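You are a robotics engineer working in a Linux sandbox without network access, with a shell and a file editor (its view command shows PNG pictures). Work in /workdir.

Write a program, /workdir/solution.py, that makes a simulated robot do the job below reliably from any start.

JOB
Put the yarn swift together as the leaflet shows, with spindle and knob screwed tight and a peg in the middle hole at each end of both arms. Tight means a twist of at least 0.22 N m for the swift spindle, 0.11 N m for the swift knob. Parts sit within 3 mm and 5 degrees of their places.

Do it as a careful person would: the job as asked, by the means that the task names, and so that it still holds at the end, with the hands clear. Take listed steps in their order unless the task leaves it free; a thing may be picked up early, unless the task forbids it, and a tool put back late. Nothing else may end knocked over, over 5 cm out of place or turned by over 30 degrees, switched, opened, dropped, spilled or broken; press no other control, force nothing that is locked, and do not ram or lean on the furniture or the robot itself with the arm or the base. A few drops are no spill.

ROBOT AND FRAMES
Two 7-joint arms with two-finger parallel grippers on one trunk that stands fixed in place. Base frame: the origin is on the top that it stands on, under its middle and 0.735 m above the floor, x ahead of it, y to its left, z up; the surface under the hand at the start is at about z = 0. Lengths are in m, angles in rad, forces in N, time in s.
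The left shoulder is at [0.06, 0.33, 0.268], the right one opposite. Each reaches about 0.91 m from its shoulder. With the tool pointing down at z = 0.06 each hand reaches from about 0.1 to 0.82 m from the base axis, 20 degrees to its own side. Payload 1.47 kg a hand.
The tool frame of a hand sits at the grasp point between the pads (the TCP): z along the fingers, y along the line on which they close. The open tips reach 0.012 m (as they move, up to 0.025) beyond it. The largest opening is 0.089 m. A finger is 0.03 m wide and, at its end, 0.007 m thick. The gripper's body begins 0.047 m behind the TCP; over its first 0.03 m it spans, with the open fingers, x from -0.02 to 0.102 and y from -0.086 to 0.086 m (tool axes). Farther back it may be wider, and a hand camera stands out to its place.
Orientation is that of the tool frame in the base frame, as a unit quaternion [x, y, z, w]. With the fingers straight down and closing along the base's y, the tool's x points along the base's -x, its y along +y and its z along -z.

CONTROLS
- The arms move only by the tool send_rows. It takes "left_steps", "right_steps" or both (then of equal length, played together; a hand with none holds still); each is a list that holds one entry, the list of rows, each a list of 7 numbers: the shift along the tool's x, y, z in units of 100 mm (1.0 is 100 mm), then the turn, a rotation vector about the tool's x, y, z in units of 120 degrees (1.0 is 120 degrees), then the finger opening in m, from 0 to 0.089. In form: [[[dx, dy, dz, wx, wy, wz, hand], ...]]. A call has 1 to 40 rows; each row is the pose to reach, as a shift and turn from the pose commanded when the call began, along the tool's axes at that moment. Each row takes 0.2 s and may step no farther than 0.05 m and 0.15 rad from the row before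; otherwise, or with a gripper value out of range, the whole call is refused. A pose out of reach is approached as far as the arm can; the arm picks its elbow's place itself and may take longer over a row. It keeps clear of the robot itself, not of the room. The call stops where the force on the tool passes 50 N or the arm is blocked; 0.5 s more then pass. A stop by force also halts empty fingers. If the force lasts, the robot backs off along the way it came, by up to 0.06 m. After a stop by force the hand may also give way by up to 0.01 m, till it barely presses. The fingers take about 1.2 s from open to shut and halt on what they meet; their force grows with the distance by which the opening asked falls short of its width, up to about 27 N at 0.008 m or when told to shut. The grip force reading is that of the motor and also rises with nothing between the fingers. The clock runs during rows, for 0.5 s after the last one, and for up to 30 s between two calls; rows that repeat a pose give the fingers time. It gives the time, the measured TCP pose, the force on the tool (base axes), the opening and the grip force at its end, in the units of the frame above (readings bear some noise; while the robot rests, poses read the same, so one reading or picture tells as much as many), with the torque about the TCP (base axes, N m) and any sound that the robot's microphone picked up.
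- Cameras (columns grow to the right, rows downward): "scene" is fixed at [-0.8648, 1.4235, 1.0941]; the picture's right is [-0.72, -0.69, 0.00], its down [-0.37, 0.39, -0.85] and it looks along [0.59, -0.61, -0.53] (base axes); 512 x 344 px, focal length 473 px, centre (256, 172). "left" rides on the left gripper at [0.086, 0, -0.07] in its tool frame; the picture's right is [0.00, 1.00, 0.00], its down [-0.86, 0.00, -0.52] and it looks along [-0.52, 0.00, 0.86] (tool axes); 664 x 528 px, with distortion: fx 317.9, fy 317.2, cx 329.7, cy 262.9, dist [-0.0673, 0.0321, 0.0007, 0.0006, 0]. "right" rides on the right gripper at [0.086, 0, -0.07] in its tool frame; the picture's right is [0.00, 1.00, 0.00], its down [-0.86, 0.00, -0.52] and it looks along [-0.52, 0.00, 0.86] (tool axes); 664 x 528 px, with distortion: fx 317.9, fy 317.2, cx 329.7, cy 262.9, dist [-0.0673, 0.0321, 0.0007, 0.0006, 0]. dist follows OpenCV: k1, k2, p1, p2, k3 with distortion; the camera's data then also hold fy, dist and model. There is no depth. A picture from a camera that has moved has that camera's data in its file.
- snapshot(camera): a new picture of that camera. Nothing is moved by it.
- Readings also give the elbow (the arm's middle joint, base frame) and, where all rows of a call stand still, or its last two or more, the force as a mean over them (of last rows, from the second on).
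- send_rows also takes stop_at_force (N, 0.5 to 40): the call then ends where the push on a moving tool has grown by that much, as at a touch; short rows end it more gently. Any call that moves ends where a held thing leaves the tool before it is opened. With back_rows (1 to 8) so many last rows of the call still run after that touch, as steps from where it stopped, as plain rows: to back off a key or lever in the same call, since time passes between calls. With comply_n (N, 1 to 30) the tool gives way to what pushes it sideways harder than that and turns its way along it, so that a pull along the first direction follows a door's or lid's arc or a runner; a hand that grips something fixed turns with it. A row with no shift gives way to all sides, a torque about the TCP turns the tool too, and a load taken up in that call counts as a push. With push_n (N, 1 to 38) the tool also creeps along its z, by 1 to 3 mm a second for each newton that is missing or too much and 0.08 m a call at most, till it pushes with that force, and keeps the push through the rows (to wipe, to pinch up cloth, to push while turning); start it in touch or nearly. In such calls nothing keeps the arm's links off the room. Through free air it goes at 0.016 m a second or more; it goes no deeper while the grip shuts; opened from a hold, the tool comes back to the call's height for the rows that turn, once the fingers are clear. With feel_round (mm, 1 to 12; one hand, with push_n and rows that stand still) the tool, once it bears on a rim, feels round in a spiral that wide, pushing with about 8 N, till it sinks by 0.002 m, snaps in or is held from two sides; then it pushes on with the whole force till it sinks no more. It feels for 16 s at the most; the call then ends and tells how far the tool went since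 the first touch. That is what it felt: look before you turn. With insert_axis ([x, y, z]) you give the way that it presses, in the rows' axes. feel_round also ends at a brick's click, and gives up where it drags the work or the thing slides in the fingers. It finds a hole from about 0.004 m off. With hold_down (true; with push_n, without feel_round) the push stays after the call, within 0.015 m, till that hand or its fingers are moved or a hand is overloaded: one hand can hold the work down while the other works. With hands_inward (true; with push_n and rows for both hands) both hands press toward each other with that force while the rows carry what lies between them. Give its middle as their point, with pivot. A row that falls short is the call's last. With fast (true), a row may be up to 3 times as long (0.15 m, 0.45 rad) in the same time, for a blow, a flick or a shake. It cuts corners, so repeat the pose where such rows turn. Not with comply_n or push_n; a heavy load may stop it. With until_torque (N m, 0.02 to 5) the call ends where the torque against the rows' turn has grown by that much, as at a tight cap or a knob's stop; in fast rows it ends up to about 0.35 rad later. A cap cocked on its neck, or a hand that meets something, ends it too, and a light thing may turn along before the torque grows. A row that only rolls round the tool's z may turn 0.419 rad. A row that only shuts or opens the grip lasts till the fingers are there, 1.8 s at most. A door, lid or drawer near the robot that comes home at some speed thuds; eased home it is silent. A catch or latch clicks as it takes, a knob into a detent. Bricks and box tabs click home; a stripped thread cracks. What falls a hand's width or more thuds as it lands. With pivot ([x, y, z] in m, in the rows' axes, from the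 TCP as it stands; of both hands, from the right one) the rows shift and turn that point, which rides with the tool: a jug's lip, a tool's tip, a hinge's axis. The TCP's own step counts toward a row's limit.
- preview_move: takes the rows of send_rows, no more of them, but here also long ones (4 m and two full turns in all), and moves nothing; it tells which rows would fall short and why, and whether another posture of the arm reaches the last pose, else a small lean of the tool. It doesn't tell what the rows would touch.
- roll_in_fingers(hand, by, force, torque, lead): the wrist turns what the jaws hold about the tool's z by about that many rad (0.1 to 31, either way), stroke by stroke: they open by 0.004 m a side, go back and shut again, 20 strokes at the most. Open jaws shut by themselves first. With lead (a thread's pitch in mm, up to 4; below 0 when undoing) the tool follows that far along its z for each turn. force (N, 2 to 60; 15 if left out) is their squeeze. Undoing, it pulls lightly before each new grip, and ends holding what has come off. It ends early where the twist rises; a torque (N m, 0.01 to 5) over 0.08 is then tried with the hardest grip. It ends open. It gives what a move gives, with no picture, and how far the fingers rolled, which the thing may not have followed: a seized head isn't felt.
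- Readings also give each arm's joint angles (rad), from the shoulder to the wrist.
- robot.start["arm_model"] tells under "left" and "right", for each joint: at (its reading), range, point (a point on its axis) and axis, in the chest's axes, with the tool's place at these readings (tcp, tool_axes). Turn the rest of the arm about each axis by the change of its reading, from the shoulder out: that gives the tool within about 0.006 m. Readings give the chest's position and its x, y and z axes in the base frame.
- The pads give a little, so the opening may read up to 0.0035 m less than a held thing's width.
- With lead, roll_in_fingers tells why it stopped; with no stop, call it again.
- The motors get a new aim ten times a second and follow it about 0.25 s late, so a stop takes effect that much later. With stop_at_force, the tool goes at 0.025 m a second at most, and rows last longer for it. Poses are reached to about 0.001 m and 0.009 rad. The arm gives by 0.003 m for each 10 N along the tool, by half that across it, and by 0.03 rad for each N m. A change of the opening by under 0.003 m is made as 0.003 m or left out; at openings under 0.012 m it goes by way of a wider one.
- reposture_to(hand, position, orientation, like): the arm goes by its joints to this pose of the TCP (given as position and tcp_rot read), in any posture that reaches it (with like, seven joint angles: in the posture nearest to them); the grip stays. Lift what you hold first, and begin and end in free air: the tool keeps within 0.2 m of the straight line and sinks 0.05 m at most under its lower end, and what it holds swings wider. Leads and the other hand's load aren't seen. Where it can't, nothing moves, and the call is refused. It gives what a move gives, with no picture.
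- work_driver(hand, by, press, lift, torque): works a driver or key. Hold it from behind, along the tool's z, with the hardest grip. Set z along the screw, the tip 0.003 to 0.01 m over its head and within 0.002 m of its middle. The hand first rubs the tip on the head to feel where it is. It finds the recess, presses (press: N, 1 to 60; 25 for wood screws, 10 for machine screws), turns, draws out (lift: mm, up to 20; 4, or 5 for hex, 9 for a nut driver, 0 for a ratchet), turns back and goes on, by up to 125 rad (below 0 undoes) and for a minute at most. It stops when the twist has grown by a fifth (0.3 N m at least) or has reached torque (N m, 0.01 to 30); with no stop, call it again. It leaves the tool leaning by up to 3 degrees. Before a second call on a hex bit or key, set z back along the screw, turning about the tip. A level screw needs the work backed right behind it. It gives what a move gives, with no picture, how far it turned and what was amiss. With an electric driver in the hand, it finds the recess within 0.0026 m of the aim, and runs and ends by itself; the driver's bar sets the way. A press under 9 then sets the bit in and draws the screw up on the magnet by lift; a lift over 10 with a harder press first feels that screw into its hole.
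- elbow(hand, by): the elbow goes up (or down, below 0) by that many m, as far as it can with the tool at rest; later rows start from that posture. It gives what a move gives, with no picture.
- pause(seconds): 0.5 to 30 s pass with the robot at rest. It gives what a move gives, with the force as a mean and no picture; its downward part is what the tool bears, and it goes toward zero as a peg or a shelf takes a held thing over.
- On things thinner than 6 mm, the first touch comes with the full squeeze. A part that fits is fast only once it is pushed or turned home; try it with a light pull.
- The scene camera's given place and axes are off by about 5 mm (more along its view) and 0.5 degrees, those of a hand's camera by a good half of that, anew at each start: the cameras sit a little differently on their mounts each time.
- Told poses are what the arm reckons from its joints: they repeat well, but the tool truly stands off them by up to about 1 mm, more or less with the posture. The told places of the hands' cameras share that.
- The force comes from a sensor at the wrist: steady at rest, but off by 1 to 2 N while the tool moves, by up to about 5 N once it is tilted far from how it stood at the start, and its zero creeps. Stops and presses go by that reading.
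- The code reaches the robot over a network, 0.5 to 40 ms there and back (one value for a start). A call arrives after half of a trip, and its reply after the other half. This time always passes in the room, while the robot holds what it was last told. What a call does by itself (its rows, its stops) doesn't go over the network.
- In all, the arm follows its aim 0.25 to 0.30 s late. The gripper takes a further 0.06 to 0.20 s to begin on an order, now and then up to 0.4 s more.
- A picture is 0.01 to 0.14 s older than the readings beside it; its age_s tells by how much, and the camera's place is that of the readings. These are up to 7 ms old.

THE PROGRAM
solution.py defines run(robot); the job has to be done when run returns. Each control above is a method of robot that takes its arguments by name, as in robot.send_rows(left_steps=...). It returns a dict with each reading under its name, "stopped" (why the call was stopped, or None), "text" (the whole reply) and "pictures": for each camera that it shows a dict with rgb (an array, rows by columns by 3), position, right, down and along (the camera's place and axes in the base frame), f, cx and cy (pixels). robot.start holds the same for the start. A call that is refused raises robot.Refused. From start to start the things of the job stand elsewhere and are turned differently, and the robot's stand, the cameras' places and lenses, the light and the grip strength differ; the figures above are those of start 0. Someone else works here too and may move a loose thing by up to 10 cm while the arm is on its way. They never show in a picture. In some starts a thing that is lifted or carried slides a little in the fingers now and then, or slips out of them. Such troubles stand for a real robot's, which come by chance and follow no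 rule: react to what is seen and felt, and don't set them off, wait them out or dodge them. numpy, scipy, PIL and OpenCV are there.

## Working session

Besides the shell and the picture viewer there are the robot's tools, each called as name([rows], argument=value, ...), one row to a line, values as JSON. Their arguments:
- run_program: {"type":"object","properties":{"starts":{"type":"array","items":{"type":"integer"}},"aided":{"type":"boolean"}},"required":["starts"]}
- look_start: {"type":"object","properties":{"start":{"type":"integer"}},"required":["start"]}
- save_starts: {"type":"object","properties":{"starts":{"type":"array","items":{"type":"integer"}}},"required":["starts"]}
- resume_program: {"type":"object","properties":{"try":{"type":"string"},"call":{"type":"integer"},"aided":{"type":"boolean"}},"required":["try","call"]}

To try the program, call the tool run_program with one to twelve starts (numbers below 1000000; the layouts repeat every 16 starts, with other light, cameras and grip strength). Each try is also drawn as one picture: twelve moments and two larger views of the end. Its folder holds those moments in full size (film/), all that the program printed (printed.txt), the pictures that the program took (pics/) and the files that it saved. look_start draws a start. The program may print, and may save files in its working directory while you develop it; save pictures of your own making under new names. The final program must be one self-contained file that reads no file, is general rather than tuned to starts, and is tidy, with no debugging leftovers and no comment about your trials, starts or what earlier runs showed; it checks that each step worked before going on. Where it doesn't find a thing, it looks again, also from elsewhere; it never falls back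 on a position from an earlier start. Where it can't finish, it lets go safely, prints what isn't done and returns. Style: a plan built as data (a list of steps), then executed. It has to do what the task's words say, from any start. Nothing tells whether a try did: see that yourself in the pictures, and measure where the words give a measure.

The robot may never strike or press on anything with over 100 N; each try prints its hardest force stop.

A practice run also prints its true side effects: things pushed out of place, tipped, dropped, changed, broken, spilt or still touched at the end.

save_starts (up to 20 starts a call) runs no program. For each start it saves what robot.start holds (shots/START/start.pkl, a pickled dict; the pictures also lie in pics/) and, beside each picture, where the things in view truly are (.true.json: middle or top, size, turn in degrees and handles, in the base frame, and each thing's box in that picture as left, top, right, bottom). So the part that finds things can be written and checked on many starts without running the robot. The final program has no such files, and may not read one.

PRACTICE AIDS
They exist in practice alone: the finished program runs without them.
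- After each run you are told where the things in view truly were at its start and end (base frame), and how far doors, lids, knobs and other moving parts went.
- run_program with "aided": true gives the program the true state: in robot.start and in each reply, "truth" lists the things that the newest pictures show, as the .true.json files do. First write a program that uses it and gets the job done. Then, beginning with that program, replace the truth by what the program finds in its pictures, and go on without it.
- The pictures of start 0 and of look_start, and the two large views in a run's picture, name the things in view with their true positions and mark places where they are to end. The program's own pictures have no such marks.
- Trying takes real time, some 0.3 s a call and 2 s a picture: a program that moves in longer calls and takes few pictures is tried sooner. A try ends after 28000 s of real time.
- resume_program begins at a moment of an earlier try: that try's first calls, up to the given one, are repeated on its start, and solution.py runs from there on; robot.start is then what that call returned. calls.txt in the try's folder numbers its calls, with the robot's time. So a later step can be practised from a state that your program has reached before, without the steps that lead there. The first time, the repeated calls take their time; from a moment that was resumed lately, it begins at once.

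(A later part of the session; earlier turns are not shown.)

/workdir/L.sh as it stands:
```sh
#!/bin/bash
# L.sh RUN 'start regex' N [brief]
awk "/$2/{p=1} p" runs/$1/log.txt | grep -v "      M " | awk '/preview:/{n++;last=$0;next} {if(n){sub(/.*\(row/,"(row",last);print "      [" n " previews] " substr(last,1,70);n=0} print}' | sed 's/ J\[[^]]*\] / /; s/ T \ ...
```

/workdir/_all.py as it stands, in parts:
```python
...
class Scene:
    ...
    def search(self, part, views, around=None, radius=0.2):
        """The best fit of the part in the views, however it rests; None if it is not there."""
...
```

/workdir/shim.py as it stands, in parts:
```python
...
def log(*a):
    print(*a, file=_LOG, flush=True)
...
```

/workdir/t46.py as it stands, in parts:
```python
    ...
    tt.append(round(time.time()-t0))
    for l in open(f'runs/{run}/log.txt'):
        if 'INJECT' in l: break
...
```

```bash
cd /workdir && cat src/e_work.py
```

```text
# ---------------------------------------------------------------- handling parts

YAWS = np.arange(24) * PI / 12
TIP = finger_reach(0.0)
HOVER = 0.05    # how far above a grasp the hand stops to look
PITCHES = (0, -0.25, 0.25, -0.42, 0.42, -0.55, 0.55, 0.75, 0.95)
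# The height at which a standing part is gripped, and how far the finger tips go beyond that.
GRIP_POINTS = {RING: (0.004, 0.003), KNOB: (0.008, 0.003), SPINDLE: (0.008, 0.003), PEG: (0.08, 0.029)}
# The same heights for a lying part, and how steeply the tool should best point down once the part is upright.
LYING_GRIPS = {RING: ((0.004,), 0.0), KNOB: ((0.02, 0.012), 0.95), SPINDLE: ((0.0122,), 0.35),
               PEG: ((0.053, 0.035, 0.075, 0.005), 0.95)}
# How much wider than a part the fingers open, how near to an arm's base that lets them go, and the drawback.
OPENINGS = ((0.018, 0.085, 0.0), (0.009, 0.085, 0.6), (FULL_OPENING, 0.074, 1.2))
NUDGES = [shift(0.002 * x, 0.002 * y) for x, y in ((0, 0), (1, 1), (1, -1), (-1, 1), (-1, -1))]
SLIDES = [pose((x, 0, z), (0, turn, 0)) for x, z, turn in box((-0.007, 0, 0.007), (0, 0.007, 0.014), (-0.15, 0, 0.15))]


@dataclass
class Option:
    """A tool pose that would serve for something."""
    cost: float
    hand: Hand
    tcp: np.ndarray
    above: float = HOVER        # the height from which the hand comes down to it
    opening: float = None       # of the fingers, if it is to change
    part: Part = None           # that is to be gripped or laid down there
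    direct: bool = False        # whether the part can go from this grip straight to its place

    @property
    def hover(self):
        return shift(z=self.above) @ self.tcp

    def like(self, other):
        return self.hand is other.hand and self.opening == other.opening and close(self.tcp, other.tcp)


def grips(part):
    """Ways to take a part as it lies: the tool's pose, how much higher it may stand, its drawback, if it is direct."""
    shape, frame, axis = part.shape, part.pose, part.pose[:3, 2]
    if shape.length:
        along = pose(part.middle, (0, 0, heading(frame[:3, 0]))) @ about(y=-math.asin(frame[2, 0]))
        for end, (offset, drawback) in itertools.product((0, PI), ((0.038, 0), (0.055, 0.5), (0.0, 0.2))):
            yield (along @ about(z=end) @ shift(offset, 0, TIP + 0.003 - shape.height / 2) @ tool(0), 0.009, drawback,
                   offset > 0 and tilt(frame) < 0.25)
    elif not part.lies:
        (height, beyond), leaning = GRIP_POINTS[shape], tilt(frame) > 0.09
        centre = apply(frame, [(0, 0, height)])[0]
        yaws = heading(axis) + YAWS[::12] if leaning else heading(off_base(centre)) + YAWS
        for yaw, pitch in itertools.product(yaws, PITCHES):
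            for offset in (0,) if shape is PEG else (0.011,) if pitch > 0.6 else (0, -0.004, -0.006, -0.008, 0.008):
                square = not leaning and (abs(pitch) < 0.3 if shape is RING else pitch == offset == 0)
                yield (pose(centre) @ tool(yaw, pitch) @ shift(offset, 0, beyond - TIP),
                       0.0075 if pitch < -0.5 else 0.0035, abs(pitch) + 20 * abs(offset), shape is PEG or square)
    else:
        heights, best = LYING_GRIPS[shape]
        for height, end, pitch in itertools.product(heights, (PI, 0), PITCHES):
            slope = math.asin(axis[2]) + pitch * math.cos(end)
            yield (pose(apply(frame, [(0, 0, height)])[0]) @ tool(heading(axis) + end, pitch) @ shift(z=-0.014), 0.012,
                   min(3 * abs(slope - best), 1.5) + 20 * abs(height - heights[0]),
                   slope > 0.7 if shape is PEG else shape is SPINDLE and end == PI and 0.2 < slope < 0.6)


def pinched(part):
    """A part's pose in the tool's frame, once the closing pads have centred and squared it."""
    axis = part.pose[:3, 1 if part.shape.length else 2]
    wanted = axis * ((0, 1, 0) if part.shape.length else (1, 0, 1))
    return pose(part.middle * (1, 0, 1), np.cross(axis, wanted / norm(wanted))) @ shift(*-part.middle) @ part.pose


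def turns(shape):
    """The turns about its axis that leave a part looking the same."""
    return [about(z=yaw) for yaw in ((0, PI) if shape.length else YAWS)]


def in_the_way(part, bar):
    """Whether a loose part lies under a bar's place, or so near it that the fingers would find no room."""
    return bar.gap(part.skin(), 2) < 0.008 or bar.gap([part.middle], 2) < part.shape.width / 2 + 0.03


class Bench:
    """The two hands at the table: seeing, taking and setting down."""

    def __init__(self, robot, parts):
        self.scene = Scene(parts)
        self.parts = self.scene.parts
        self.left, self.right = self.hands = [Hand(robot, side) for side in SHOULDERS]

    def other(self, hand):
        return self.left if hand is self.right else self.right

    def mounted(self):
        return [part for part in self.scene.known() if part.base]

    def arms(self):
        return [part for part in self.mounted() if part.shape in ARMS]

    # Getting about

    def route(self, hand, goal):
        for margin in (0.014, 0.001):
            terrain = Terrain(self.scene, margin, *filter(None, [hand.load]), extra=self.other(hand).solids())
            if poses := hand.route(goal, terrain):
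                return poses
        raise Setback(f'the {hand.side} hand has no clear way')

    def park(self, hand):
        """Move a hand out to its side, unless it is holding something."""
        rest = hand.unpolar(0.42, 1.4 * hand.outward, 0.33, -PI)
        if hand.opening > 0 and apart(hand.tcp, rest)[0] > 0.03:
            hand.play(self.route(hand, rest))
            if hand.skewed:
                hand.straighten()

    def travel(self, hand, goal):
        self.park(self.other(hand))
        hand.play(self.route(hand, goal))

    def first_in_reach(self, options, what, suits=None):
        """The cheapest of the options that suit and that the arm can reach."""
        options = sorted((each for each in options if each.cost < math.inf), key=lambda each: each.cost)
        for option in itertools.islice(filter(suits, options), 150):
            hand = option.hand
            self.park(self.other(hand))
            if option.opening == FULL_OPENING != hand.opening:      # a preview goes by the fingers as they stand
                if not close(hand.aim, option.hover):
                    self.park(hand)
                hand.set_opening(FULL_OPENING)
            with contextlib.suppress(Setback):
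                if hand.reaches(self.route(hand, option.hover) + [option.tcp]):
                    return option
        raise Setback(f'no hand has a free way {what}')

    # Seeing

    def survey(self, radius=0.37):
        """Pictures of the whole table, by hand."""
        views = {}
        for hand in self.hands:
            for azimuth in (1.15, 0.4, -0.35, -1.1):
                self.travel(hand, hand.unpolar(radius, azimuth * hand.outward, 0.33, -PI) @ about(y=0.1))
                views.setdefault(hand, []).append(hand.look())
        return views

    def calibrate(self, hand, foot, views):
        """Find how the camera sits on the hand, by looking at the foot from all round."""
        azimuth = heading(foot.middle - hand.shoulder)
        for twist, height in ((-2.6, 0.2), (-0.8, 0.1), (-2.2, 0.075), (-3.8, 0.075), (-5.3, 0.1)):
            self.travel(hand, shift(*foot.middle[:2], height) @ tool(azimuth + twist))
            views = views + [hand.look()]
        hand.mount[:] = 0
        found = fit([foot.at(squared(foot))], views, FLAT, reach=14, mount=hand.mount)
        if min(found.share(view=len(views) - k) for k in range(1, 6)) < 0.3 or found.quality < 0.7:
            hand.mount[:] = 0
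            raise Setback(f'the {hand.side} camera does not see the {foot.name} in the same place from all sides')

    def locate(self, part, hand):
        """Measure a loose part from where the hand stands; if it is not where it was, look farther and farther."""
        views = [hand.look()]
        found = measure(part, views, self.scene.known(part), reach=14)
        if found.quality < 0.7:
            nearby = self.scene.search(part, views, around=part.middle, radius=0.15)
            found = nearby if nearby and nearby.quality > found.quality else found
        if found.quality > 0.55:
            part.pose = found.pose
        else:
            self.seek(part)

    def overlook(self, place, height=0.26):
        """Two pictures of a place, from that height or as much higher as the hand needs."""
        hand = min(self.hands, key=lambda hand: abs(norm((place - hand.shoulder)[:2]) - 0.33))
        radius, azimuth = hand.polar(pose(place))[:2]
        terrain, views = Terrain(self.scene, 0.014), []
        for turn in (-0.2, 0.2):
            tcp = hand.unpolar(np.clip(radius + 0.4 * height - 0.075, 0.27, 0.55), azimuth + turn, height, 2 * turn - PI)
            self.travel(hand, shift(z=max(0.03 - terrain.clearance(apply(tcp, hand.body())), 0)) @ tcp)
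            views.append(hand.look())
        return views

    def seek(self, part):
        """Find a missing part, first from above its last place and then all over the table, and measure it closely."""
        finds, part.astray = [], False
        if part.pose is not None:
            last, part.pose = part.middle, None
            finds.append(self.scene.search(part, self.overlook(last), around=last))
        for radius in (0.3, 0.45):
            if not any(each and each.quality > SURE for each in finds):
                finds.append(self.scene.search(part, sum(self.survey(radius).values(), [])))
        if not any(finds):
            raise Setback(f'the {part.name} is nowhere to be seen')
        found = max(filter(None, finds), key=lambda each: each.quality)
        part.pose = found.pose
        closer = measure(part, self.overlook(part.middle, 0.1), self.scene.known(part), reach=14)
        if closer.quality > found.quality - 0.1:
            part.pose = closer.pose

    def make_sure_of(self, part):
        if part.pose is None or part.astray:
            self.seek(part)

    def sight_swift(self, views, moves=(np.eye(4),)):
        """Measure where the swift stands and how its arms are swung.  Moves are guesses at how it was shifted."""
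        parts = [part for part in self.mounted() if part.shape is not PEG]
        pegs = [(part, inv(part.base.pose) @ part.pose) for part in self.mounted() if part.shape is PEG]

        def attempt(move, swing=0.0, reach=14):
            guess = [part.at(move @ part.pose @ about(z=swing * (part.shape in ARMS))) for part in parts]
            return fit(guess, views, LEVEL, swing=0.1, reach=reach, others=self.scene.known(*parts))

        found = max(map(attempt, moves), key=Fit.share)
        if found.share() < 0.82:    # a wide search may take one long edge of a bar for another
            found = max([found] + [attempt(nudge, reach=4) for nudge in NUDGES], key=Fit.share)
        if found.share() < 0.6 and any(part.shape in ARMS for part in parts):
            found = max([found] + [attempt(moves[0], swing) for swing in np.arange(-0.75, 0.8, 0.1)], key=Fit.share)
        if found.share() < 0.45:
            raise Setback('the swift is not seen where it stood')
        for part, fitted in zip(parts, found.parts):
            part.pose = fitted.pose
        for peg, offset in pegs:
            peg.pose = peg.base.pose @ offset

    def find_swift(self):
        """Look for the swift from above, also some way from where it stood."""
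        foot = self.parts['lower foot']
        views = self.overlook(foot.middle)
        try:
            self.sight_swift(views)
        except Setback:
            loose = Scene([part for part in self.scene.known() if not part.base], self.scene.board)
            moves = [frame @ about(z=yaw) @ inv(foot.pose) for yaw in np.arange(4) * PI / 2
                     for frame in loose.candidates(foot, UPRIGHT, views, foot.middle, 0.15)]
            self.sight_swift(views, [np.eye(4)] + [move for move in moves if move[0, 0] > 0.7])

    def sight_load(self, hand, view):
        """Measure how the load sits in the fingers; it is taken to have slid only where that fits clearly better."""
        load, pads = hand.load, hand.tcp @ shift(z=0.015)
        sway = 0.12 * (load.shape is PEG)       # held by its head, a peg can lean toward either finger

        def attempt(slide, slack):
            guess = load.at(pads @ slide @ inv(pads) @ load.pose)
            return fit([guess], [view], slack + sway * np.eye(6)[3], pads, reach=11, others=self.scene.known(load))

        found, slides = attempt(np.eye(4), IN_FINGERS), [np.eye(4)]
        if found.quality < 0.75:
            slides = [slide @ about(x) for slide in SLIDES for x in {-sway, 0, sway}]
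        slid = max((attempt(slide, SLIDING) for slide in slides), key=lambda each: each.quality)
        found = slid if slid.quality > found.quality + 0.15 else found
        if found.share() < 0.3:
            raise Setback(f'the {load.name} is not seen in the fingers as it was taken')
        load.pose, hand.grip = found.pose, inv(hand.tcp) @ found.pose

    def in_place(self, part, views):
        """Whether a mounted part is seen where it belongs."""
        found = fit([part], views, IN_PLACE, reach=8, others=self.scene.known(part))
        play = 0.008 if part.shape is PEG else 0.003    # a peg swings with its arm
        return found.share() > 0.4 and apart(found.pose, part.pose)[0] < play and tilt(found.pose) < 0.07

    # Taking and setting down

    def grasp_options(self, part, seat, hands):
        terrain, options = Terrain(self.scene, 0.003, part), []
        seats = np.array([(part.pose if seat is None else seat) @ turn for turn in turns(part.shape)])
        for tcp, spare, drawback, direct in grips(part):
            for gap, keep_out, cramped in OPENINGS:
                opening = min(round(part.shape.width + gap + 0.004 * (part.shape is PEG), 3), FULL_OPENING)
                points = np.vstack([gripper_points(each) for each in np.linspace(opening, part.shape.width, 3)])
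                tips = apply(tcp, box((-0.015, 0.015), (-opening / 2, opening / 2), (finger_reach(opening),)))
                rise = max(0.0008 - terrain.clearance(apply(tcp, points)), 0)
                if rise <= spare and norm(off_base(tips), axis=1).min() > keep_out:
                    break
            else:
                continue
            tcp = shift(z=rise) @ tcp
            for hand in hands:
                cost = hand.strain(tcp)
                if cost < math.inf:
                    onward = min(hand.strain(each) for each in seats @ inv(part.pose) @ tcp) if direct else math.inf
                    distance, angle = apart(hand.aim, shift(z=HOVER) @ tcp)
                    shallow = 100 * rise + 1500 * max(rise - 0.4 * part.shape.height, 0)
                    cost += drawback + cramped + shallow + min(onward, 4) + min(10 * distance + angle, 0.5)
                    options.append(Option(cost, hand, tcp, opening=opening, part=part, direct=onward < 4))
        return options

    def pick(self, part, hands, seat=None, alike=()):
        """Pick the part up, in a grip from which it can go to its seat if there is one.

        If one of the alike parts is easier to take, the two change names.
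        """
        self.make_sure_of(part)
        what, failed = f'to the {part.name}', []
        for _ in range(6):
            options = [option for each in (part, *alike) for option in self.grasp_options(each, seat, hands)]
            try:
                planned = self.first_in_reach(options, what, lambda option: not any(map(option.like, failed)))
            except Setback:
                part.astray = True
                raise
            part.pose, planned.part.pose, hand = planned.part.pose, part.pose, planned.hand
            self.travel(hand, planned.hover)
            hand.set_opening(planned.opening)
            self.locate(part, hand)
            options = [each for each in self.grasp_options(part, seat, [hand]) if close(each.hover, hand.aim)]
            try:
                grasp = self.first_in_reach(options, what)
            except Setback:
                failed.append(planned)
                continue
            hand.set_opening(grasp.opening)
            self.close_on(hand, part, grasp.tcp)
            hand.rise(0.02, step=0.005)
            return grasp
        raise Setback(f'no grasp on the {part.name} holds good at a close look')

    def close_on(self, hand, part, tcp):
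        """Come down round the part, see that it is still there, and grip it."""
        hand.descend(tcp, f'the {part.name}')
        found = fit([part], [hand.look()], BETWEEN_FINGERS, shift(*part.middle), reach=8, others=self.scene.known(part))
        if found.share() < 0.3 or apart(found.pose, part.pose)[0] > 0.005:
            raise Setback(f'the {part.name} is not between the fingers')
        opening = hand.opening
        hand.set_opening(0.0)
        if not -0.004 < hand.width - part.shape.width < 0.005:
            width = hand.width
            hand.set_opening(opening)
            raise Setback(f'the fingers closed to {width * 1000:.0f} mm, which is not the width of the {part.name}')
        hand.load, hand.grip = part, pinched(part.at(inv(hand.tcp) @ found.pose))
        hand.source = hand.tcp @ hand.grip

    def release(self, hand):
        hand.load = None
        hand.set_opening(round(hand.width + 0.014, 3))

    def laying_options(self, hand):
        """Ways to lay the load, level or tilted as it was taken, on a spot of the board that the swift leaves free."""
        part, terrain = hand.load, Terrain(self.scene, 0.018, hand.load)
        body = np.vstack([hand.body(), gripper_points(round(hand.width + 0.014, 3))])
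        site = [Part('arm', LOWER_ARM, self.parts['lower foot'].pose @ about(z=yaw)) for yaw in (0, PI / 2)]
        taken = part.at(hand.source)
        rests = [squared(taken, dip=0)]
        if part.shape is KNOB and taken.lies:   # let go nearly upright, it rights itself
            rests[:0] = [levelled(taken.pose, share) for share in (1.0, 0.85)]
        if not close(rests[-1], taken.pose):
            rests.append(taken.pose)
        yaws = YAWS[::3] - heading(taken.pose[:3, 0]) * bool(part.shape.length)
        spots = apply(self.scene.board.pose, box(np.arange(-0.4, 0.41, 0.04), np.arange(-0.11, 0.12, 0.037), (0,)))
        for drawback, rest in enumerate(rests):
            lowest = apply(rest, part.shape.corners)[:, 2].min()
            centred = shift(*-part.at(rest).middle[:2], BOARD_TOP - lowest) @ rest
            for spot, yaw in itertools.product(spots, yaws):
                laid = part.at(pose(spot, (0, 0, yaw)) @ centred)
                tcp = laid.pose @ inv(hand.grip)
                strain = hand.strain(tcp)
                if strain < math.inf and terrain.clearance(apply(tcp, body)) > -0.003:
                    distance, angle = apart(hand.aim, tcp)
                    awkward = (20 * max(0.28 - norm(off_base(spot)), 0) + 5 * any(in_the_way(laid, arm) for arm in site)
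                               + 3 * (self.scene.off_board(laid.skin()).max() > 0) + 2 * drawback)
                    cost = strain + awkward + 3 * distance + 0.2 * angle
                    yield Option(cost, hand, tcp, 0.03, part=part.at(squared(laid)))

    def set_down(self, hand, seat=None):
        """Lay the load on a free spot; given its seat, so that a hand can take it from there to the seat."""
        def suits(spot):
            return seat is None or any(grasp.direct and grasp.hand.strain(grasp.tcp) < 0.4
                                       for grasp in self.grasp_options(spot.part, seat, self.hands))

        part = hand.load
        spot = self.first_in_reach(self.laying_options(hand), f'to set the {part.name} down', suits)
        self.travel(hand, spot.hover)
        hand.lower(spot.tcp[2, 3] - 0.008, 3, 0.002)
        self.release(hand)
        part.pose = spot.part.pose
        hand.rise(HOVER)
        self.locate(part, hand)

    def fetch(self, part, seat, hands):
        """Get the part into a hand that can seat it; set it down and take it anew if the first grip will not do."""
        alike = [each for each in self.scene.known(part)
                 if each.shape is part.shape and not each.base and each.lies == part.lies]
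        for _ in range(3):
            grasp = self.pick(part, hands, seat, alike)
            if grasp.direct:
                return grasp.hand
            self.set_down(grasp.hand, seat)
        raise Setback(f'the {part.name} cannot be gripped so that it reaches its place')
```

```bash
cd /workdir && cat src/d_hand.py
```

```text
# ---------------------------------------------------------------- room to move

GRIPPER_BOXES = [((-0.02, 0.102), (-0.05, 0.05), (-0.077, -0.047)), ((-0.04, 0.11), (-0.06, 0.06), (-0.12, -0.077)),
                 ((-0.06, -0.04), (-0.025, 0.025), (-0.125, -0.077)), ((-0.05, 0.05), (-0.06, 0.06), (-0.3, -0.12))]
FULL_OPENING = 0.089


@functools.lru_cache
def gripper_points(opening):
    return np.vstack([surface(sides, 0.008) for sides in finger_boxes(opening)]
                     + [surface(sides, 0.017) for sides in GRIPPER_BOXES])


def off_base(points):
    """The level way to points from the axis of the nearer arm's base."""
    return (points - np.where(points[..., 1:2] > 0, SHOULDERS['left'], SHOULDERS['right']))[..., :2]


def drawn_back(frame, distance):
    """A tool pose moved out to that distance from the nearer arm's base; a leaning tool goes out backward."""
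    offset = off_base(frame[:3, 3])
    way = 0.2 * offset / norm(offset) - frame[:2, 2] * (frame[:2, 2] @ offset < 0)
    return shift(*way / norm(way) * max(distance - norm(offset), 0)) @ frame


class Terrain:
    """The heights of all that stands on the table, each thing widened by a margin."""
    ORIGIN, SIZE = np.array([-0.4, -1.1]), np.array([700, 1100])

    def __init__(self, scene, margin, *without, extra=()):
        self.scene = scene
        heights = height_map([*scene.solids(*without), *STANDS, *extra], self.ORIGIN, self.SIZE[::-1])
        self.heights = cv2.dilate(heights, disc(2 * margin))

    def clearance(self, points):
        """The least height of the points over what is under them."""
        if self.scene.board is None:
            return points[..., 2].min(-1) - LEAFLET_TOP
        cells = ((points[..., :2] - self.ORIGIN) / CELL).round().astype(int).clip(0, self.SIZE - 1)
        floor = np.maximum(self.scene.ground(points), self.scene.leaflet(points))
        return (points[..., 2] - np.maximum(floor, self.heights[cells[..., 1], cells[..., 0]])).min(-1)


# ---------------------------------------------------------------- a hand

TWIST_RANGE = (-2 * PI + 0.25, -0.25)   # of the tool's yaw against the arm's azimuth
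ELBOW_UP = [-1.4, -0.25, 0.0, 2.0, 0.0, 1.4, 0.0]   # the joints of a parked arm
GIVE = np.array([0.00015, 0.00015, 0.0003])     # how the arm yields along the tool's axes, per N
RADII = np.array([0, 0.6, 1.1, 1.6, 1.0, 0.4, 1.4, 2.0, 2.6, 2.0, 1.3, 0.6]) / 1000    # of the circles that seek a hole
PRELOAD = 0.0015    # how far the hand aims below a rim while it circles
SEATED = 0.0018     # a part that stops less than this above its rest is in


class Hand:
    """One arm with its gripper and camera.  aim is the commanded pose, tcp the measured one."""

    def __init__(self, robot, side):
        self.robot, self.side, self.shoulder = robot, side, SHOULDERS[side]
        self.outward = 1 if side == 'left' else -1
        self.mount = np.zeros(6)
        self.load = self.grip = self.source = None  # the part held, its pose in the tool's frame, and where it lay
        self.read(robot.start)
        self.aim, self.opening = self.tcp, FULL_OPENING

    def read(self, reply):
        def reading(name):
            return np.array(reply[f'{self.side}_{name}'])
        self.tcp = pose(reading('position'), Rotation.from_quat(reading('tcp_rot')).as_rotvec())
        self.force, self.torque, self.width = reading('wrist_force'), reading('ft_torque'), float(reading('width'))
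        joints = reading('joint angles')
        self.twist, self.skewed = self.outward * joints[6] - PI, abs(joints[2]) > 0.8

    def look(self):
        reply = self.robot.snapshot(camera=self.side)
        return View(reply['pictures'][self.side], self.mount, self.tcp, self.width)

    # Poses round the shoulder: radius, azimuth, height, twist, and the tool's lean about two level axes.

    def polar(self, frame, twist=-PI):
        offset = frame[:3, 3] - self.shoulder
        azimuth = heading(offset)
        turned = about(z=-azimuth) @ frame @ DOWN
        leaning = lean(turned[:3, 2])
        yaw = heading((pose(turn=-leaning) @ turned)[:3, 0])
        return np.array([norm(offset[:2]), azimuth, frame[2, 3], twist + wrap(yaw - twist), *leaning[:2]])

    def unpolar(self, radius, azimuth, height, twist, lean_x=0.0, lean_y=0.0):
        return (shift(*self.shoulder[:2], height) @ about(z=azimuth) @ shift(radius)
                @ about(lean_x, lean_y) @ tool(twist))

    def arc(self, start, end):
        change = end - start
        length = norm([change[0], change[1] * max(start[0], end[0]), change[2]])
        turn = (norm(change[4:]) + abs(change[1] + change[3])
                + abs(change[1]) * max(norm(start[4:]), norm(end[4:])))
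        count = math.ceil(max(length / 0.04, turn / 0.13) - 1e-6)
        return [self.unpolar(*(start + change * k / count)) for k in range(1, count + 1)]

    def strain(self, frame):
        """A guess at how awkward a pose is for the arm; infinite where it is plainly out of reach."""
        points = apply(frame, [(0, -0.03, -0.09), (0, 0.03, -0.09), (0, 0, -0.3)])     # the palm's sides, the wrist
        room = (norm(off_base(points), axis=1) - (0.128, 0.128, 0.178)).min()
        stretch, twist = norm(points[2] - self.shoulder), self.polar(frame)[3]
        if room < 0 or stretch > 0.725 or not TWIST_RANGE[0] < twist < TWIST_RANGE[1]:
            return math.inf
        return max(0.07 - room, 0) * 10 + max(stretch - 0.6, 0) * 8 + 0.02 * (twist + PI) ** 2

    def body(self, sag=0.0):
        """Points of the gripper and its load, which may sag that far to either side, in the tool's frame."""
        if self.load is None:
            return gripper_points(self.opening)
        return np.vstack([gripper_points(round(self.width, 3))]
                         + [self.load.at(about(y=angle) @ self.grip).skin() for angle in {-sag, sag}])

    def solids(self):
        return [apply(self.tcp, box(*sides)) for sides in GRIPPER_BOXES + finger_boxes(self.width)]

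    def ways(self, start, end, terrain, keep_out):
        """Ways between two polar poses, as (height, stops), that do their turning that far from the arms' bases."""
        body = self.body(sag=0.1)
        first, last = (self.polar(drawn_back(self.unpolar(*each), keep_out), each[3]) for each in (start, end))
        swept = np.eye(6)[3] * (last[1] - first[1])
        for detour in ([], [np.r_[first[:3], last[3:]] + swept], [np.r_[last[:3], first[3:]] - swept],
                       [np.r_[0.36, (first[1:] + last[1:]) / 2]]):
            if all(TWIST_RANGE[0] < each[3] < TWIST_RANGE[1] for each in detour):
                stops = np.array([*np.linspace(start, first, 4), *detour, *np.linspace(last, end, 4)])
                stops[:, 2] = 0
                needs = [0.018 - terrain.clearance(apply(np.array([self.unpolar(*a)] + self.arc(a, b)), body)).min()
                         for a, b in zip(stops, stops[1:])]
                stops[:, 2] = np.max([needs[:1] + needs, needs + needs[-1:],
                                      [start[2]] * 4 + [min(start[2], end[2])] * len(detour) + [end[2]] * 4], axis=0)
                yield max(needs) + 0.02 * len(detour), [start, *stops, end]

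    def route(self, goal, terrain):
        """Poses to the goal, if there is a way: straight up, across as low as the terrain allows, and straight down."""
        start, end = self.polar(self.aim, self.twist), self.polar(goal)
        far = norm((self.aim - goal)[:2, 3]) > 0.05 or norm(end[3:] - start[3:]) > 0.5
        for keep_out in (0.27 * far, 0):
            ways = itertools.islice(self.ways(start, end, terrain, keep_out), None if far else 1)
            height, stops = min(ways, key=lambda way: way[0])
            if height < 0.4:
                return [each for a, b in zip(stops, stops[1:]) for each in self.arc(a, b)] + [goal]
        return []

    def rows(self, poses):
        rows, last = [], np.zeros(3)
        for step in inv(self.aim) @ np.array(poses):
            turn = turn_of(step)
            last = min((turn * (1 + laps * 2 * PI / max(norm(turn), 1e-9)) for laps in (0, -1, 1, -2)),
                       key=lambda each: norm(each - last))
            rows.append([*map(float, step[:3, 3] / 0.1), *map(float, last / (2 * PI / 3)), float(self.opening)])
        return {self.side + '_steps': [rows]}

    def reaches(self, poses):
        poses = poses[::-math.ceil(len(poses) / 36)][::-1]
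        try:
            return self.robot.preview_move(**self.rows(poses))['text'].startswith('every row is in reach')
        except self.robot.Refused:
            return False

    def send(self, poses, **options):
        """One call through the poses.  Returns whether it was stopped."""
        try:
            reply = self.robot.send_rows(**self.rows(poses), **options)
        except self.robot.Refused as refusal:
            raise Setback(f'a move of the {self.side} hand was refused: {refusal}') from None
        self.read(reply)
        (distance, angle), (miss, turn_miss) = apart(self.aim, poses[-1]), apart(poses[-1], self.tcp)
        lost = reply['stopped'] or miss > 0.005 or turn_miss > 0.05
        trust = 1.0 if lost else min(1.0, 10 * distance + angle)
        self.aim = between(poses[-1], self.tcp, trust)
        if self.load is not None:
            self.load.pose = self.tcp @ self.grip
            if self.width < self.load.shape.width - 0.007:
                part, self.load = self.load, None
                part.astray = True
                raise Setback(f'the {part.name} slipped out of the {self.side} hand')
        return bool(reply['stopped'])

    def play(self, poses):
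        """Go through the poses in free air and come to rest."""
        poses = poses + poses[-1:] * 2
        for k in range(0, len(poses), 22):
            chunk = poses[k:k + 22]
            if self.send(chunk) or apart(self.tcp, chunk[-1])[0] > 0.012 or apart(self.tcp, chunk[-1])[1] > 0.1:
                raise Setback(f'the {self.side} hand was held up on its way')

    def straighten(self):
        """Bring the elbow of the parked arm back up."""
        place, turn = self.aim[:3, 3].tolist(), Rotation.from_matrix(self.aim[:3, :3]).as_quat().tolist()
        with contextlib.suppress(self.robot.Refused):
            self.read(self.robot.reposture_to(hand=self.side, position=place, orientation=turn, like=ELBOW_UP))
        self.aim = self.tcp

    def glide(self, goal, step=0.03):
        self.play(line(self.aim, goal, step))

    def drag(self, goal):
        """Slide something over the table.  The arm then lags behind its aim, so that is put farther and farther."""
        for _ in range(3):
            self.play(line(self.aim, goal @ inv(self.tcp) @ self.aim, 0.002, 0.02))

    def rise(self, by, step=0.02):
        """Go straight up.  From close by a base, the arm only backs out along the fingers, and in long strides."""
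        if norm(off_base(self.aim[:3, 3])) < 0.14:
            self.glide(self.aim @ shift(z=-0.095), 0.05)
        else:
            self.glide(shift(z=by) @ self.aim, step)

    def lower(self, height, force, step):
        """Go straight down to that height, or till the force grows by that much.  Returns whether it touched."""
        goal = shift(z=height - self.aim[2, 3]) @ self.aim
        poses = line(self.aim, goal, step)
        for k in range(0, len(poses), 40):
            if self.send(poses[k:k + 40], stop_at_force=force):
                self.aim = shift(z=self.tcp[2, 3] - height) @ goal
                return True
        return False

    def descend(self, goal, what):
        """Go over the goal and straight down to it, round something; a touch at the very end is no matter."""
        self.glide(shift(z=self.aim[2, 3] - goal[2, 3]) @ goal)
        if self.lower(goal[2, 3], 5, 0.004):
            if self.tcp[2, 3] > goal[2, 3] + 0.003:
                raise Setback(f'the fingers met something on their way down to {what}')
            self.glide(shift(z=0.002) @ self.aim)

    def circle(self, centre, first, last):
        """Go once round a pose, on a level spiral from the first radius to the last."""
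        shares = np.linspace(0, 1, 7 + round(2500 * (first + last)))
        places = (first + shares * (last - first)) * np.exp(2j * PI * shares)
        self.send([shift(place.real, place.imag) @ centre for place in (*places, places[-1])])

    def sink(self, floor, free_force):
        """Go down till the load rests, circling where it catches.  Returns whether it rests on the floor."""
        caught = math.inf
        while (rests := self.lower(floor - 0.009, 3, 0.001)) and self.tcp[2, 3] > floor + SEATED:
            if self.tcp[2, 3] < caught - 0.0012:
                caught, centre, laps = self.tcp[2, 3], shift(z=-PRELOAD) @ self.aim, zip(RADII, RADII[1:])
            for first, last in laps:
                self.circle(centre, first, last)
                if self.force[2] - free_force[2] < 1.2:
                    break
            else:
                self.ease(free_force)
                return False
            self.ease(free_force)
        self.ease(free_force)
        return rests

    def roll(self, angle, step, **options):
        """Turn about the tool's axis, clockwise from above.  Returns whether it was stopped."""
        count = min(math.ceil(abs(angle) / step), 40)
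        return self.send([self.aim @ about(z=angle * k / count) for k in range(1, count + 1)], **options)

    def set_opening(self, opening):
        if opening != self.opening:
            self.opening = opening
            self.send([self.aim])

    def ease(self, free_force):
        """Give way till the force reads as it did in free air."""
        axes = self.tcp[:3, :3]
        self.send([shift(*axes @ (GIVE * ((self.force - free_force) @ axes))) @ self.aim] * 2)
        self.aim = self.tcp
```

```bash
cd /workdir && W=190 ./L.sh 045_start104 'put spindle' 110
```

```text
=== put spindle
    first_in_reach to the spindle: L [0.24, -0.58, 0.04, -2.67, -0.19, 0.37] c0.73 0.052  0.0s
 #75 181s send l n22  [289.8 189.7  88.6] w46.5 F [ 0.  -0.3  0.1] 
 #76 183s send l n6  [260.5 197.4  89.6] w46.5 F [-0.1 -0.4 -0.3] 
 #77 184s send l n1  [260.5 197.4  89.6] w52.5 F [-0.1 -0.4 -0.4] 
 #78 shot 22 left
    locate ('spindle', 'q0.98', '(242.0 196.0 26.2 y-97.0 t90.0)', 'err [ 0.1 -0.2  0.2] true [0.268, 0.193, 0.026] y-97 t90') 0.1s
    first_in_reach to the spindle: L [0.24, -0.6, 0.04, -2.67, -0.19, 0.37] c0.27 0.052  0.0s
 #80 185s send l n3  [259.7 194.4  89.5] w52.5 F [-0.1 -0.4 -0.2] 
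 #81 188s send l n13 {'saf': 5} [259.8 194.1  39.7] w52.5 F [-0.3 -0.4  0.1] 
 #82 shot 23 left
 #83 190s send l n1  [259.9 194.2  39.7] w33.3 F [-0.2 -0.2  0.5] 
    close_on ('spindle', 'sh0.91', '(242.0 196.0 26.3 y-99.4 t90.1)', 'err [ 0.  -0.3  0.2] true [0.268, 0.193, 0.026] y-97 t90', 'grip', '(-11.0 -0.0 19.6 y8.8 t113.8)') 0.1s
 #84 192s send l n7  [260.5 193.8  59.6] w33.3 F [-0.3 -0.7 -0.8] 
    first_in_reach to the place of the spindle: L [0.35, -0.71, 0.06, -2.36, 0.81, -0.82] c0.03   0.0s
 #86 198s send l n22  [326.8  98.9  95.5] w33.3 F [-0.1  0.5 -0.8] 
 #87 shot 24 left
    sight_load ('sh1.00 q1.00', 'grip', '(-9.3 -0.1 19.7 y8.6 t114.4)', 'err [-2.3 -0.1  2.3] true [0.343, 0.1, 0.103] y-166 t4') 0.1s
    sight_swift ('sh0.91', [('lower foot', '0.88', '(339.6 99.7 9.0 y-89.8 t0.0)')], 'err [-0.4 -0.3  0. ] true [0.34, 0.1, 0.02] y-90 t0') 0.2s
 #88 200s send l n5  [325.5  98.2  68.1] w33.3 F [ 0.   0.7 -0.7] 
 #89 202s send l n24 {'saf': 3} [325.9  98.5  64.7] w33.3 F [-0.5  0.6 -0.6] stopped in row 6 (left hand): TOUCH
 #90 204s send l n9  [326.1  98.8  63.4] w33.3 F [-0.1  0.4 -0.4] 
 #91 205s send l n2  [326.   98.7  63.3] w33.3 F [ 0.   0.4 -0.4] 
 #92 208s send l n19 {'saf': 3} [325.8  98.7  55.9] w33.3 F [-0.1  0.5  0.4] stopped in row 10 (left hand): TOUCH
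 #93 210s send l n9  [326.1  98.6  55.9] w33.3 F [-2.9  1.2  4.4] 
 #94 213s send l n12  [326.5  98.4  55.8] w33.3 F [-2.8  0.8  4.9] 
 #95 217s send l n15  [326.7  98.3  55.8] w33.3 F [-2.9  1.   5.1] 
 #96 220s send l n14  [326.2  98.4  55.7] w33.3 F [-3.   1.1  5. ] 
 #97 223s send l n12  [326.2  98.5  55.7] w33.3 F [-0.4  0.5  3.9] 
 #98 226s send l n12  [326.5  98.4  55.8] w33.3 F [-2.9  1.3  4.8] 
 #99 230s send l n16  [326.2  98.4  55.7] w33.3 F [-6.   1.9  6.1] 
 #100 234s send l n20  [327.   98.5  55.7] w33.3 F [-5.5  1.5  5.8] 
 #101 239s send l n20  [326.8  99.3  55.5] w33.3 F [-5.9  1.5  5.6] 
 #102 243s send l n16  [326.4  99.2  55.4] w33.3 F [-5.1  2.7  5.8] 
 #103 246s send l n13  [326.4  99.1  55.3] w33.3 F [-2.4  2.1  4.9] 
 #104 247s send l n2  [326.4  99.1  55.3] w33.3 F [0.6 2.7 0.4] 
    feel_in (False, 'over floor 1.4', 'free', array([-0.1,  0.5, -0.8])) 0.1s
 #105 249s send l n7  [325.9  98.2  73.9] w33.3 F [-0.5  0.5 -3. ] 
    first_in_reach to the place of the spindle: L [0.35, -0.72, 0.05, -2.36, 0.81, -0.81] c0.01   0.0s
 #107 250s send l n5  [325.1  98.5  94.2] w33.3 F [-0.2  0.7 -2.8] 
 #108 shot 25 left
    sight_load ('sh0.91 q0.91', 'grip', '(-9.4 0.3 19.8 y8.8 t114.0)', 'err [-0.6  0.2  1.7] true [0.34, 0.099, 0.102] y-166 t1') 0.1s
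  ! sight_swift the swift is not seen where it stood
  !! the swift is not seen where it stood
    first_in_reach to set the spindle down: L [0.38, -0.98, 0.04, -3.07, -0.02, 0.42] c0.69  INDIRECT 0.5s
 #110 257s send l n22  [270.5  17.5  86.1] w33.3 F [ 0.6  0.3 -0.7] 
 #111 258s send l n4  [271.   17.5  70. ] w33.6 F [ 0.2  0.7 -0.6] 
 #112 260s send l n19 {'saf': 3} [271.   17.3  68. ] w33.6 F [-0.3 -0.2 -2.2] stopped in row 3 (left hand): TOUCH
 #113 261s send l n1  [271.1  17.1  68.5] w48.3 F [-0.2 -0.3 -0.3] 
 #114 262s send l n5  [270.4  17.4 118.3] w48.3 F [-0.2 -0.3 -0.3] 
 #115 shot 26 left
    search ('spindle', None) 1.6s
 #116 267s send l n13  [213.7 -41.3 260.8] w48.3 F [-0.2  0.2  0.1] 
 #117 shot 27 left
 #118 271s send l n13  [345.9  48.2 260.2] w48.3 F [-0.4  0.   0. ] 
 #119 shot 28 left
    search ('spindle', ('q0.89', '(355.1 2.1 26.7 y-175.6 t97.1)', 'err [117.3 -32.8 -39.6] true [0.263, 0.028, 0.063] y115 t0')) 0.4s
 #120 276s send l n22  [169.1 734.1 323.5] w48.3 F [-0.1 -0.1  0.1] 
 #121 277s send l n4  [131.7 743.8 329.5] w48.3 F [-0.1  0.   0. ] 
 #122 282s send r n22  [397.6 -88.5  99.2] w88.9 F [-0.2  0.3  0.4] 
 #123 284s send r n3  [398.  -89.5  99.9] w88.9 F [0.2 0.4 0.4] 
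 #124 shot 29 right
 #125 287s send r n13  [277.6  21.8 100.3] w88.9 F [1.2 0.6 0.9] 
 #126 shot 30 right
    locate ('spindle', 'q0.89', '(355.1 2.1 26.7 y-175.6 t97.1)', 'err [158.3 -41.8 -40.6] true [0.222, 0.037, 0.064] y128 t10') 2.5s
    set_down  3.0s
 #127 292s send r n22  [ 306.3 -670.   288.5] w88.9 F [0.1 0.1 0.4] 
 #128 294s send r n8  [ 131.4 -743.5  330.8] w88.9 F [0.2 0.1 0.6] 
 #129 299s send l n22  [380.7 102.1 268.7] w48.3 F [-0.4  0.   0.3] 
 #130 301s send l n6  [307.1  26.3 260.9] w48.3 F [-0.4 -0.2  0. ] 
 #131 shot 31 left
 #132 304s send l n13  [405.2 146.2 259.8] w48.3 F [-0.2 -0.2 -0.1] 
 #133 shot 32 left
  ! sight_swift the swift is not seen where it stood
    sight_swift ('sh0.86', [('lower foot', '0.94', '(231.5 37.1 9.0 y-93.1 t0.0)')], 'err [-0.5  0.1 -0. ] true [0.232, 0.037, 0.02] y-93 t0') 3.1s
=== STEP 2r1 call 133
=== put spindle
    first_in_reach to the spindle: L [0.46, -0.82, 0.04, -2.59, -0.22, 0.36] c0.72 0.052  0.0s
 #135 314s send l n10  [373.5  -2.5  88.2] w48.3 F [-0.2 -0.6 -0.1] 
 #136 315s send l n1  [373.5  -2.5  88.2] w52.5 F [-0.2 -0.5 -0.1] 
 #137 shot 33 left
    search ('spindle', None) 1.8s
 #138 323s send l n22  [485.4 186.5 143.4] w52.5 F [-0.4 -0.5 -0.2] 
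 #139 328s send l n22  [130.7 743.3 329.7] w52.5 F [-0.5 -0.1  0. ] 
 #140 330s send l n2  [130.8 744.2 330.7] w52.5 F [ 0.  -0.1 -0.1] 
 #141 335s send r n22  [ 474.  -124.7  259. ] w88.9 F [ 0.7  0.4 -0.2] 
 #142 337s send r n5  [448.9 -52.2 260.8] w88.9 F [0.2 0.5 0. ] 
 #143 shot 34 right
 #144 340s send r n13  [309.5  77.6 259.4] w88.9 F [0.3 0.4 0. ] 
 #145 shot 35 right
    search ('spindle', None) 3.3s
 #146 348s send r n22  [ 321.  -622.9  298.4] w88.9 F [ 0.1  0.6 -0.2] 
 #147 351s send r n9  [ 132.2 -744.   330.4] w88.9 F [0.6 0.5 0. ] 
 #148 353s send l n7  [181.1 603.5 330.5] w52.5 F [-0.2 -0.3 -0.3] 
 #149 shot 36 left
 #150 355s send l n10  [337.  446.8 329.9] w52.5 F [-0.3 -0.4 -0.3] 
 #151 shot 37 left
 #152 358s send l n10  [340.7 227.1 330.7] w52.5 F [-0.3 -0.1 -0.3] 
 #153 shot 38 left
 #154 360s send l n10  [195.9  63.4 328.6] w52.5 F [-0.2  0.  -0.1] 
 #155 shot 39 left
 #156 366s send l n22  [297.4 650.4 328.9] w52.5 F [ 0.1 -0.3  0.2] 
 #157 368s send l n8  [131.4 743.2 329.8] w52.5 F [ 0.  -0.4  0. ] 
 #158 370s send r n7  [ 182.1 -604.   329.1] w88.9 F [0.4 0.4 0.1] 
 #159 shot 40 right
 #160 373s send r n10  [ 336.2 -446.   330.1] w88.9 F [0.5 0.3 0. ] 
 #161 shot 41 right
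 #162 375s send r n10  [ 342.5 -227.8  330.6] w88.9 F [ 0.4  0.3 -0.1] 
 #163 shot 42 right
 #164 378s send r n10  [196.6 -62.1 330.6] w88.9 F [ 0.5  0.3 -0.2] 
```

```bash
cd /workdir && cat > t48.py <<'E'
import glob,re,sys,collections
import numpy as np
D=collections.defaultdict(list)
for f in sorted(glob.glob('runs/0[34]*_start*/log.txt')):
    step=None
    for l in open(f):
        if l.startswith('=== put'): step=l[8:].strip()
        m=re.search(r"feel_in \((\w+), 'over floor ([-\d.]+)'",l)
        if m and step: D[re.sub(r' \d','',step)].append((m[1]=='True',float(m[2]),f.split('/')[1]))
for k,v in D.items():
    ok=np.array([x[1] for x in v if x[0]]);print(k,len(ok),'mean %.2f sd %.2f min %.1f max %.1f'%(ok.mean(),ok.std(),ok.min(),ok.max()),'FAIL',[(x[1],x[2]) for x in v if not x[0]])
E
python t48.py; grep -n "!" runs/045_start*/log.txt | grep -v "^.*!! " | cut -c1-170 | awk -F: '{print $1": "$3 $4}' | sed 's/runs\///; s/\/log.txt//' | uniq -c | head -80
```

```text
peg 85 mean -1.73 sd 0.77 min -5.7 max -0.1 FAIL [(10.1, '042_start67')]
upper foot 51 mean 0.73 sd 0.68 min -0.6 max 3.1 FAIL []
spindle 50 mean 0.49 sd 0.57 min -0.7 max 2.0 FAIL [(1.5, '042_start81'), (1.4, '045_start104')]
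lower ring 50 mean -0.01 sd 0.26 min -0.4 max 1.0 FAIL []
lower arm 50 mean 0.66 sd 0.26 min 0.0 max 1.1 FAIL [(4.6, '032_start36'), (5.9, '032_start44'), (2.7, '045_start96'), (1.7, '045_start96'), (1.9, '045_start96')]
upper arm 50 mean 0.64 sd 0.42 min -0.5 max 2.5 FAIL [(2.3, '037_start45'), (2.0, '037_start45'), (1.4, '037_start45'), (1.7, '037_start53')]
upper ring 47 mean -0.08 sd 0.47 min -0.7 max 1.7 FAIL []
knob 37 mean 0.77 sd 0.82 min -2.0 max 1.5 FAIL [(2.7, '032_start40'), (2.8, '032_start40'), (2.6, '032_start40'), (6.2, '045_start95'), (6.4, '045_start95'), (6.5, '045_start95'), (6.0, '045_start95'), (6.0, '045_start95'), (6.0, '045_start95'), (6.1, '045_start95'), (6.2, '045_start95'), (6.4, '045_start95'), (5.9, '045_start95'), (6.1, '045_start95'), (6.2, '045_start95'), (6.3, '045_start95'), (6.6, '045_start95'), (6.4, '045_start95'), (6.2, '045_start96'), (6.3, '045_start96'), (6.1, '045_start96'), (6.4, '045_start96'), (6.4, '045_start96'), (6.2, '045_start96'), (6.3, '045_start96'), (6.6, '045_start96'), (6.5, '045_start96'), (6.1, '045_start96'), (6.1, '045_start96'), (6.1, '045_start96'), (6.4, '045_start96'), (6.4, '045_start96'), (6.1, '045_start96')]
      6 045_start100:   ! first_in_reach no hand has a free way to the place of the peg 1
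      2 045_start100:   ! first_in_reach no hand has a free way to the place of the peg 4
      1 045_start103:   ! set_down the upper ring slipped out of the left hand
      1 045_start103:   ! set_down the knob slipped out of the left hand
      2 045_start103:   ! first_in_reach no hand has a free way to the place of the peg 3
      5 045_start103:   ! first_in_reach no hand has a free way to the peg 4
      2 045_start104:   ! sight_swift the swift is not seen where it stood
      1 045_start104:   ! locate the spindle is nowhere to be seen
      2 045_start104:   ! first_in_reach no hand has a free way to the spindle
      1 045_start104:   ! sight_swift the swift is not seen where it stood
      2 045_start104:   ! first_in_reach no hand has a free way to the spindle
      1 045_start104:   ! sight_swift the swift is not seen where it stood
      4 045_start86:   ! first_in_reach no hand has a free way to the upper ring
      3 045_start86:   ! close_on the upper ring is not between the fingers
      1 045_start95:   ! set_down the upper ring slipped out of the left hand
      1 045_start96:   ! first_in_reach no hand has a free way to the lower ring
      1 045_start97:   ! set_down the upper ring slipped out of the left hand
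      1 045_start97:   ! first_in_reach no hand has a free way to set the knob down
      1 045_start97:   ! set_down no hand has a free way to set the knob down
     10 045_start97:   ! first_in_reach no hand has a free way to the place of the peg 1
```

```bash
cd /workdir && W=190 ./L.sh 045_start96 'put lower arm' 70
```

```text
=== put lower arm
    first_in_reach to the lower arm: L [0.36, 0.36, 0.04, -1.82, -0.0, 0.0] c0.58 0.046  0.0s
 #220 498s send l n17  [397.  456.4  87. ] w44.0 F [ 0.6 -0.2 -0.6] 
 #221 499s send l n1  [397.7 455.9  86.9] w46.8 F [ 0.6 -0.2 -0.6] 
 #222 shot 40 left
    locate ('lower arm', 'q0.96', '(393.7 493.3 9.3 y96.2 t0.0)', 'err [-0.3  1.3  0.3] true [0.394, 0.492, 0.018] y-84 t0') 0.9s
    first_in_reach to the lower arm: L [0.36, 0.36, 0.04, -1.82, 0.0, -0.0] c0.10 0.046  0.0s
 #224 501s send l n3  [398.7 455.3  86.8] w46.8 F [ 0.7 -0.2 -0.5] 
 #225 504s send l n13 {'saf': 5} [398.2 455.3  37.3] w46.8 F [ 0.1 -0.3 -0.5] 
 #226 shot 41 left
 #227 506s send l n1  [397.8 455.1  36.9] w28.0 F [ 0.1  0.1 -0.5] 
    close_on ('lower arm', 'sh0.90', '(393.6 494.6 9.9 y96.2 t0.2)', 'err [-0.4  2.6  0.9] true [0.394, 0.492, 0.018] y-84 t0', 'grip', '(39.7 0.0 27.0 y0.0 t179.9)') 0.2s
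 #228 508s send l n7  [397.6 455.3  57.3] w28.0 F [ 0.4 -0.1 -1.9] 
    first_in_reach to the place of the lower arm: L [0.28, -0.63, 0.09, -0.93, 0.0, 0.0] c0.11   0.0s
 #230 511s send l n16  [289.4 161.9 155.8] w28.0 F [ 0.6  0.1 -1.9] 
 #231 shot 42 left
    sight_load ('sh0.74 q0.84', 'grip', '(39.3 0.2 28.1 y-0.0 t178.7)', 'err [0.4 2.4 3.7] true [0.289, 0.199, 0.133] y-90 t3') 0.4s
    sight_swift ('sh0.99', [('lower foot', '0.00', '(289.2 201.0 9.0 y-89.8 t0.0)')], 'err [ 0.2  0.  -0. ] true [0.289, 0.201, 0.02] y-89 t0') 0.3s
 #232 514s send l n5  [288.7 160.9 130.8] w28.0 F [ 0.3 -0.1 -1.5] 
 #233 515s send l n40 {'saf': 3} [289.2 160.5 130.2] w28.0 F [ 0.4 -0.1  0. ] stopped in row 4 (left hand): TOUCH
 #234 517s send l n9  [289.2 160.4 130. ] w28.0 F [-0.1  0.1  2.2] 
 #235 520s send l n12  [289.6 160.3 129.8] w28.0 F [-1.9 -0.9  3.8] 
 #236 524s send l n15  [290.5 160.3 128.5] w28.0 F [-0.6  0.2 -1.5] 
 #237 525s send l n2  [290.5 160.3 128.5] w28.0 F [-0.3  0.1 -1.3] 
 #238 528s send l n40 {'saf': 3} [290.5 160.1 121.3] w28.0 F [ 0.4  0.  -0.1] stopped in row 11 (left hand): TOUCH
 #239 530s send l n9  [290.7 160.1 121.2] w28.0 F [-2.  -2.   2.5] 
 #240 533s send l n12  [291.3 160.  119.3] w28.0 F [-1.4  0.1 -1.9] 
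 #241 534s send l n2  [291.6 160.  119.4] w28.0 F [-1.4  0.5 -2.3] 
 #242 540s send l n39 {'saf': 3} [291.5 160.4  93.6] w28.0 F [ 0.6 -0.2 -0.2] stopped in row 29 (left hand): TOUCH
 #243 542s send l n9  [291.6 160.3  93.4] w28.0 F [ 0.4 -0.7  2.3] 
 #244 545s send l n12  [291.3 160.4  93.2] w28.0 F [-1.4 -1.3  3.9] 
 #245 549s send l n15  [291.8 160.5  93.2] w28.0 F [-1.7 -1.4  1.8] 
 #246 552s send l n14  [291.6 160.4  93.3] w28.0 F [-0.7 -0.1  0.6] 
 #247 555s send l n12  [291.7 160.5  93.2] w28.0 F [-0.6 -0.7  2.7] 
 #248 558s send l n12  [291.8 160.1  93.1] w28.0 F [-1.9 -1.   3. ] 
 #249 562s send l n16  [292.  159.7  93.3] w28.0 F [-2.5 -1.2  1.6] 
 #250 566s send l n20  [292.8 160.2  93. ] w28.0 F [-3.3 -1.4  1.7] 
 #251 571s send l n20  [293.  160.2  92.9] w28.0 F [-2.5 -0.9  1.1] 
 #252 574s send l n16  [291.5 160.3  92.9] w28.0 F [-3.  -0.8  1.1] 
 #253 578s send l n13  [291.3 160.3  93. ] w28.0 F [-0.4  0.8 -0.7] 
 #254 578s send l n2  [291.3 160.3  93. ] w28.0 F [-0.4  0.8 -0.9] 
    feel_in (False, 'over floor 2.7', 'free', array([ 0.6,  0.1, -1.9])) 0.2s
 #255 582s send l n14  [291.4 160.9 136.7] w28.0 F [ 0.4 -0.1 -1.9] 
    first_in_reach to the place of the lower arm: L [0.28, -0.64, 0.09, -0.93, 0.02, 0.01] c0.10   0.0s
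 #257 584s send l n6  [289.1 161.2 157.4] w28.0 F [ 0.4 -0.3 -1.8] 
 #258 shot 43 left
    sight_load ('sh0.72 q0.83', 'grip', '(39.4 -0.0 28.1 y-0.2 t179.2)', 'err [0.9 2.1 3.1] true [0.288, 0.199, 0.136] y-90 t1') 0.4s
    sight_swift ('sh0.99', [('lower foot', '0.00', '(291.0 199.6 9.0 y-89.7 t0.0)')], 'err [ 0.   0.6 -0. ] true [0.291, 0.199, 0.02] y-89 t0') 0.3s
 #259 586s send l n5  [290.9 160.2 131.9] w28.0 F [ 0.7 -0.3 -1.5] 
 #260 587s send l n40 {'saf': 3} [291.4 160.5 129.4] w28.0 F [ 0.7  0.2 -0.4] stopped in row 5 (left hand): TOUCH
 #261 590s send l n9  [292.  160.2 127.3] w28.0 F [-0.1  1.6 -1.5] 
 #262 591s send l n2  [292.1 160.4 128. ] w28.0 F [ 0.5 -0.3 -1.8] 
 #263 593s send l n40 {'saf': 3} [292.3 160.1 121. ] w28.0 F [ 0.4 -0.4 -0.3] stopped in row 10 (left hand): TOUCH
 #264 595s send l n9  [292.3 160.  120.9] w28.0 F [ 0.1 -0.1  2.1] 
 #265 598s send l n12  [292.4 160.1 120.9] w28.0 F [-3.  -1.8  4.6] 
 #266 602s send l n15  [292.6 159.6 119.3] w28.0 F [-2.2 -0.1 -0.9] 
 #267 603s send l n2  [293.  160.3 119.9] w28.0 F [-0.7 -0.9 -1.8] 
 #268 609s send l n39 {'saf': 3} [293.2 160.2  93.9] w28.0 F [ 0.2 -0.2  0. ] stopped in row 29 (left hand): TOUCH
 #269 612s send l n9  [293.4 160.2  93.6] w28.0 F [-3.5 -1.6  3.5] 
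 #270 614s send l n12  [293.5 160.1  93.6] w28.0 F [-3.5 -1.8  4. ] 
 #271 618s send l n15  [293.4 160.1  93.1] w28.0 F [-2.3 -2.2  4.1] 
 #272 621s send l n14  [293.6 160.3  93.1] w28.0 F [-1.3  1.4  0.6] 
 #273 624s send l n12  [293.3 160.3  93.2] w28.0 F [-0.9  1.3  0.4] 
 #274 627s send l n12  [293.8 160.3  93.2] w28.0 F [-2.4 -1.1  0.8] 
 #275 631s send l n16  [293.4 160.   92.9] w28.0 F [-3.  -1.5  1.4] 
 #276 636s send l n20  [293.7 160.3  92.7] w28.0 F [-4.5 -1.7  2.6] 
 #277 640s send l n20  [292.9 160.4  92.6] w28.0 F [-4.2 -0.9  2.9] 
 #278 644s send l n16  [293.3 160.6  92.6] w28.0 F [-2.4 -1.1  1.2] 
 #279 647s send l n13  [293.4 160.5  92.6] w28.0 F [-1.4  1.7 -0.3] 
 #280 648s send l n2  [293.3 160.6  92.7] w28.0 F [-0.4  0.5 -0.4] 
```

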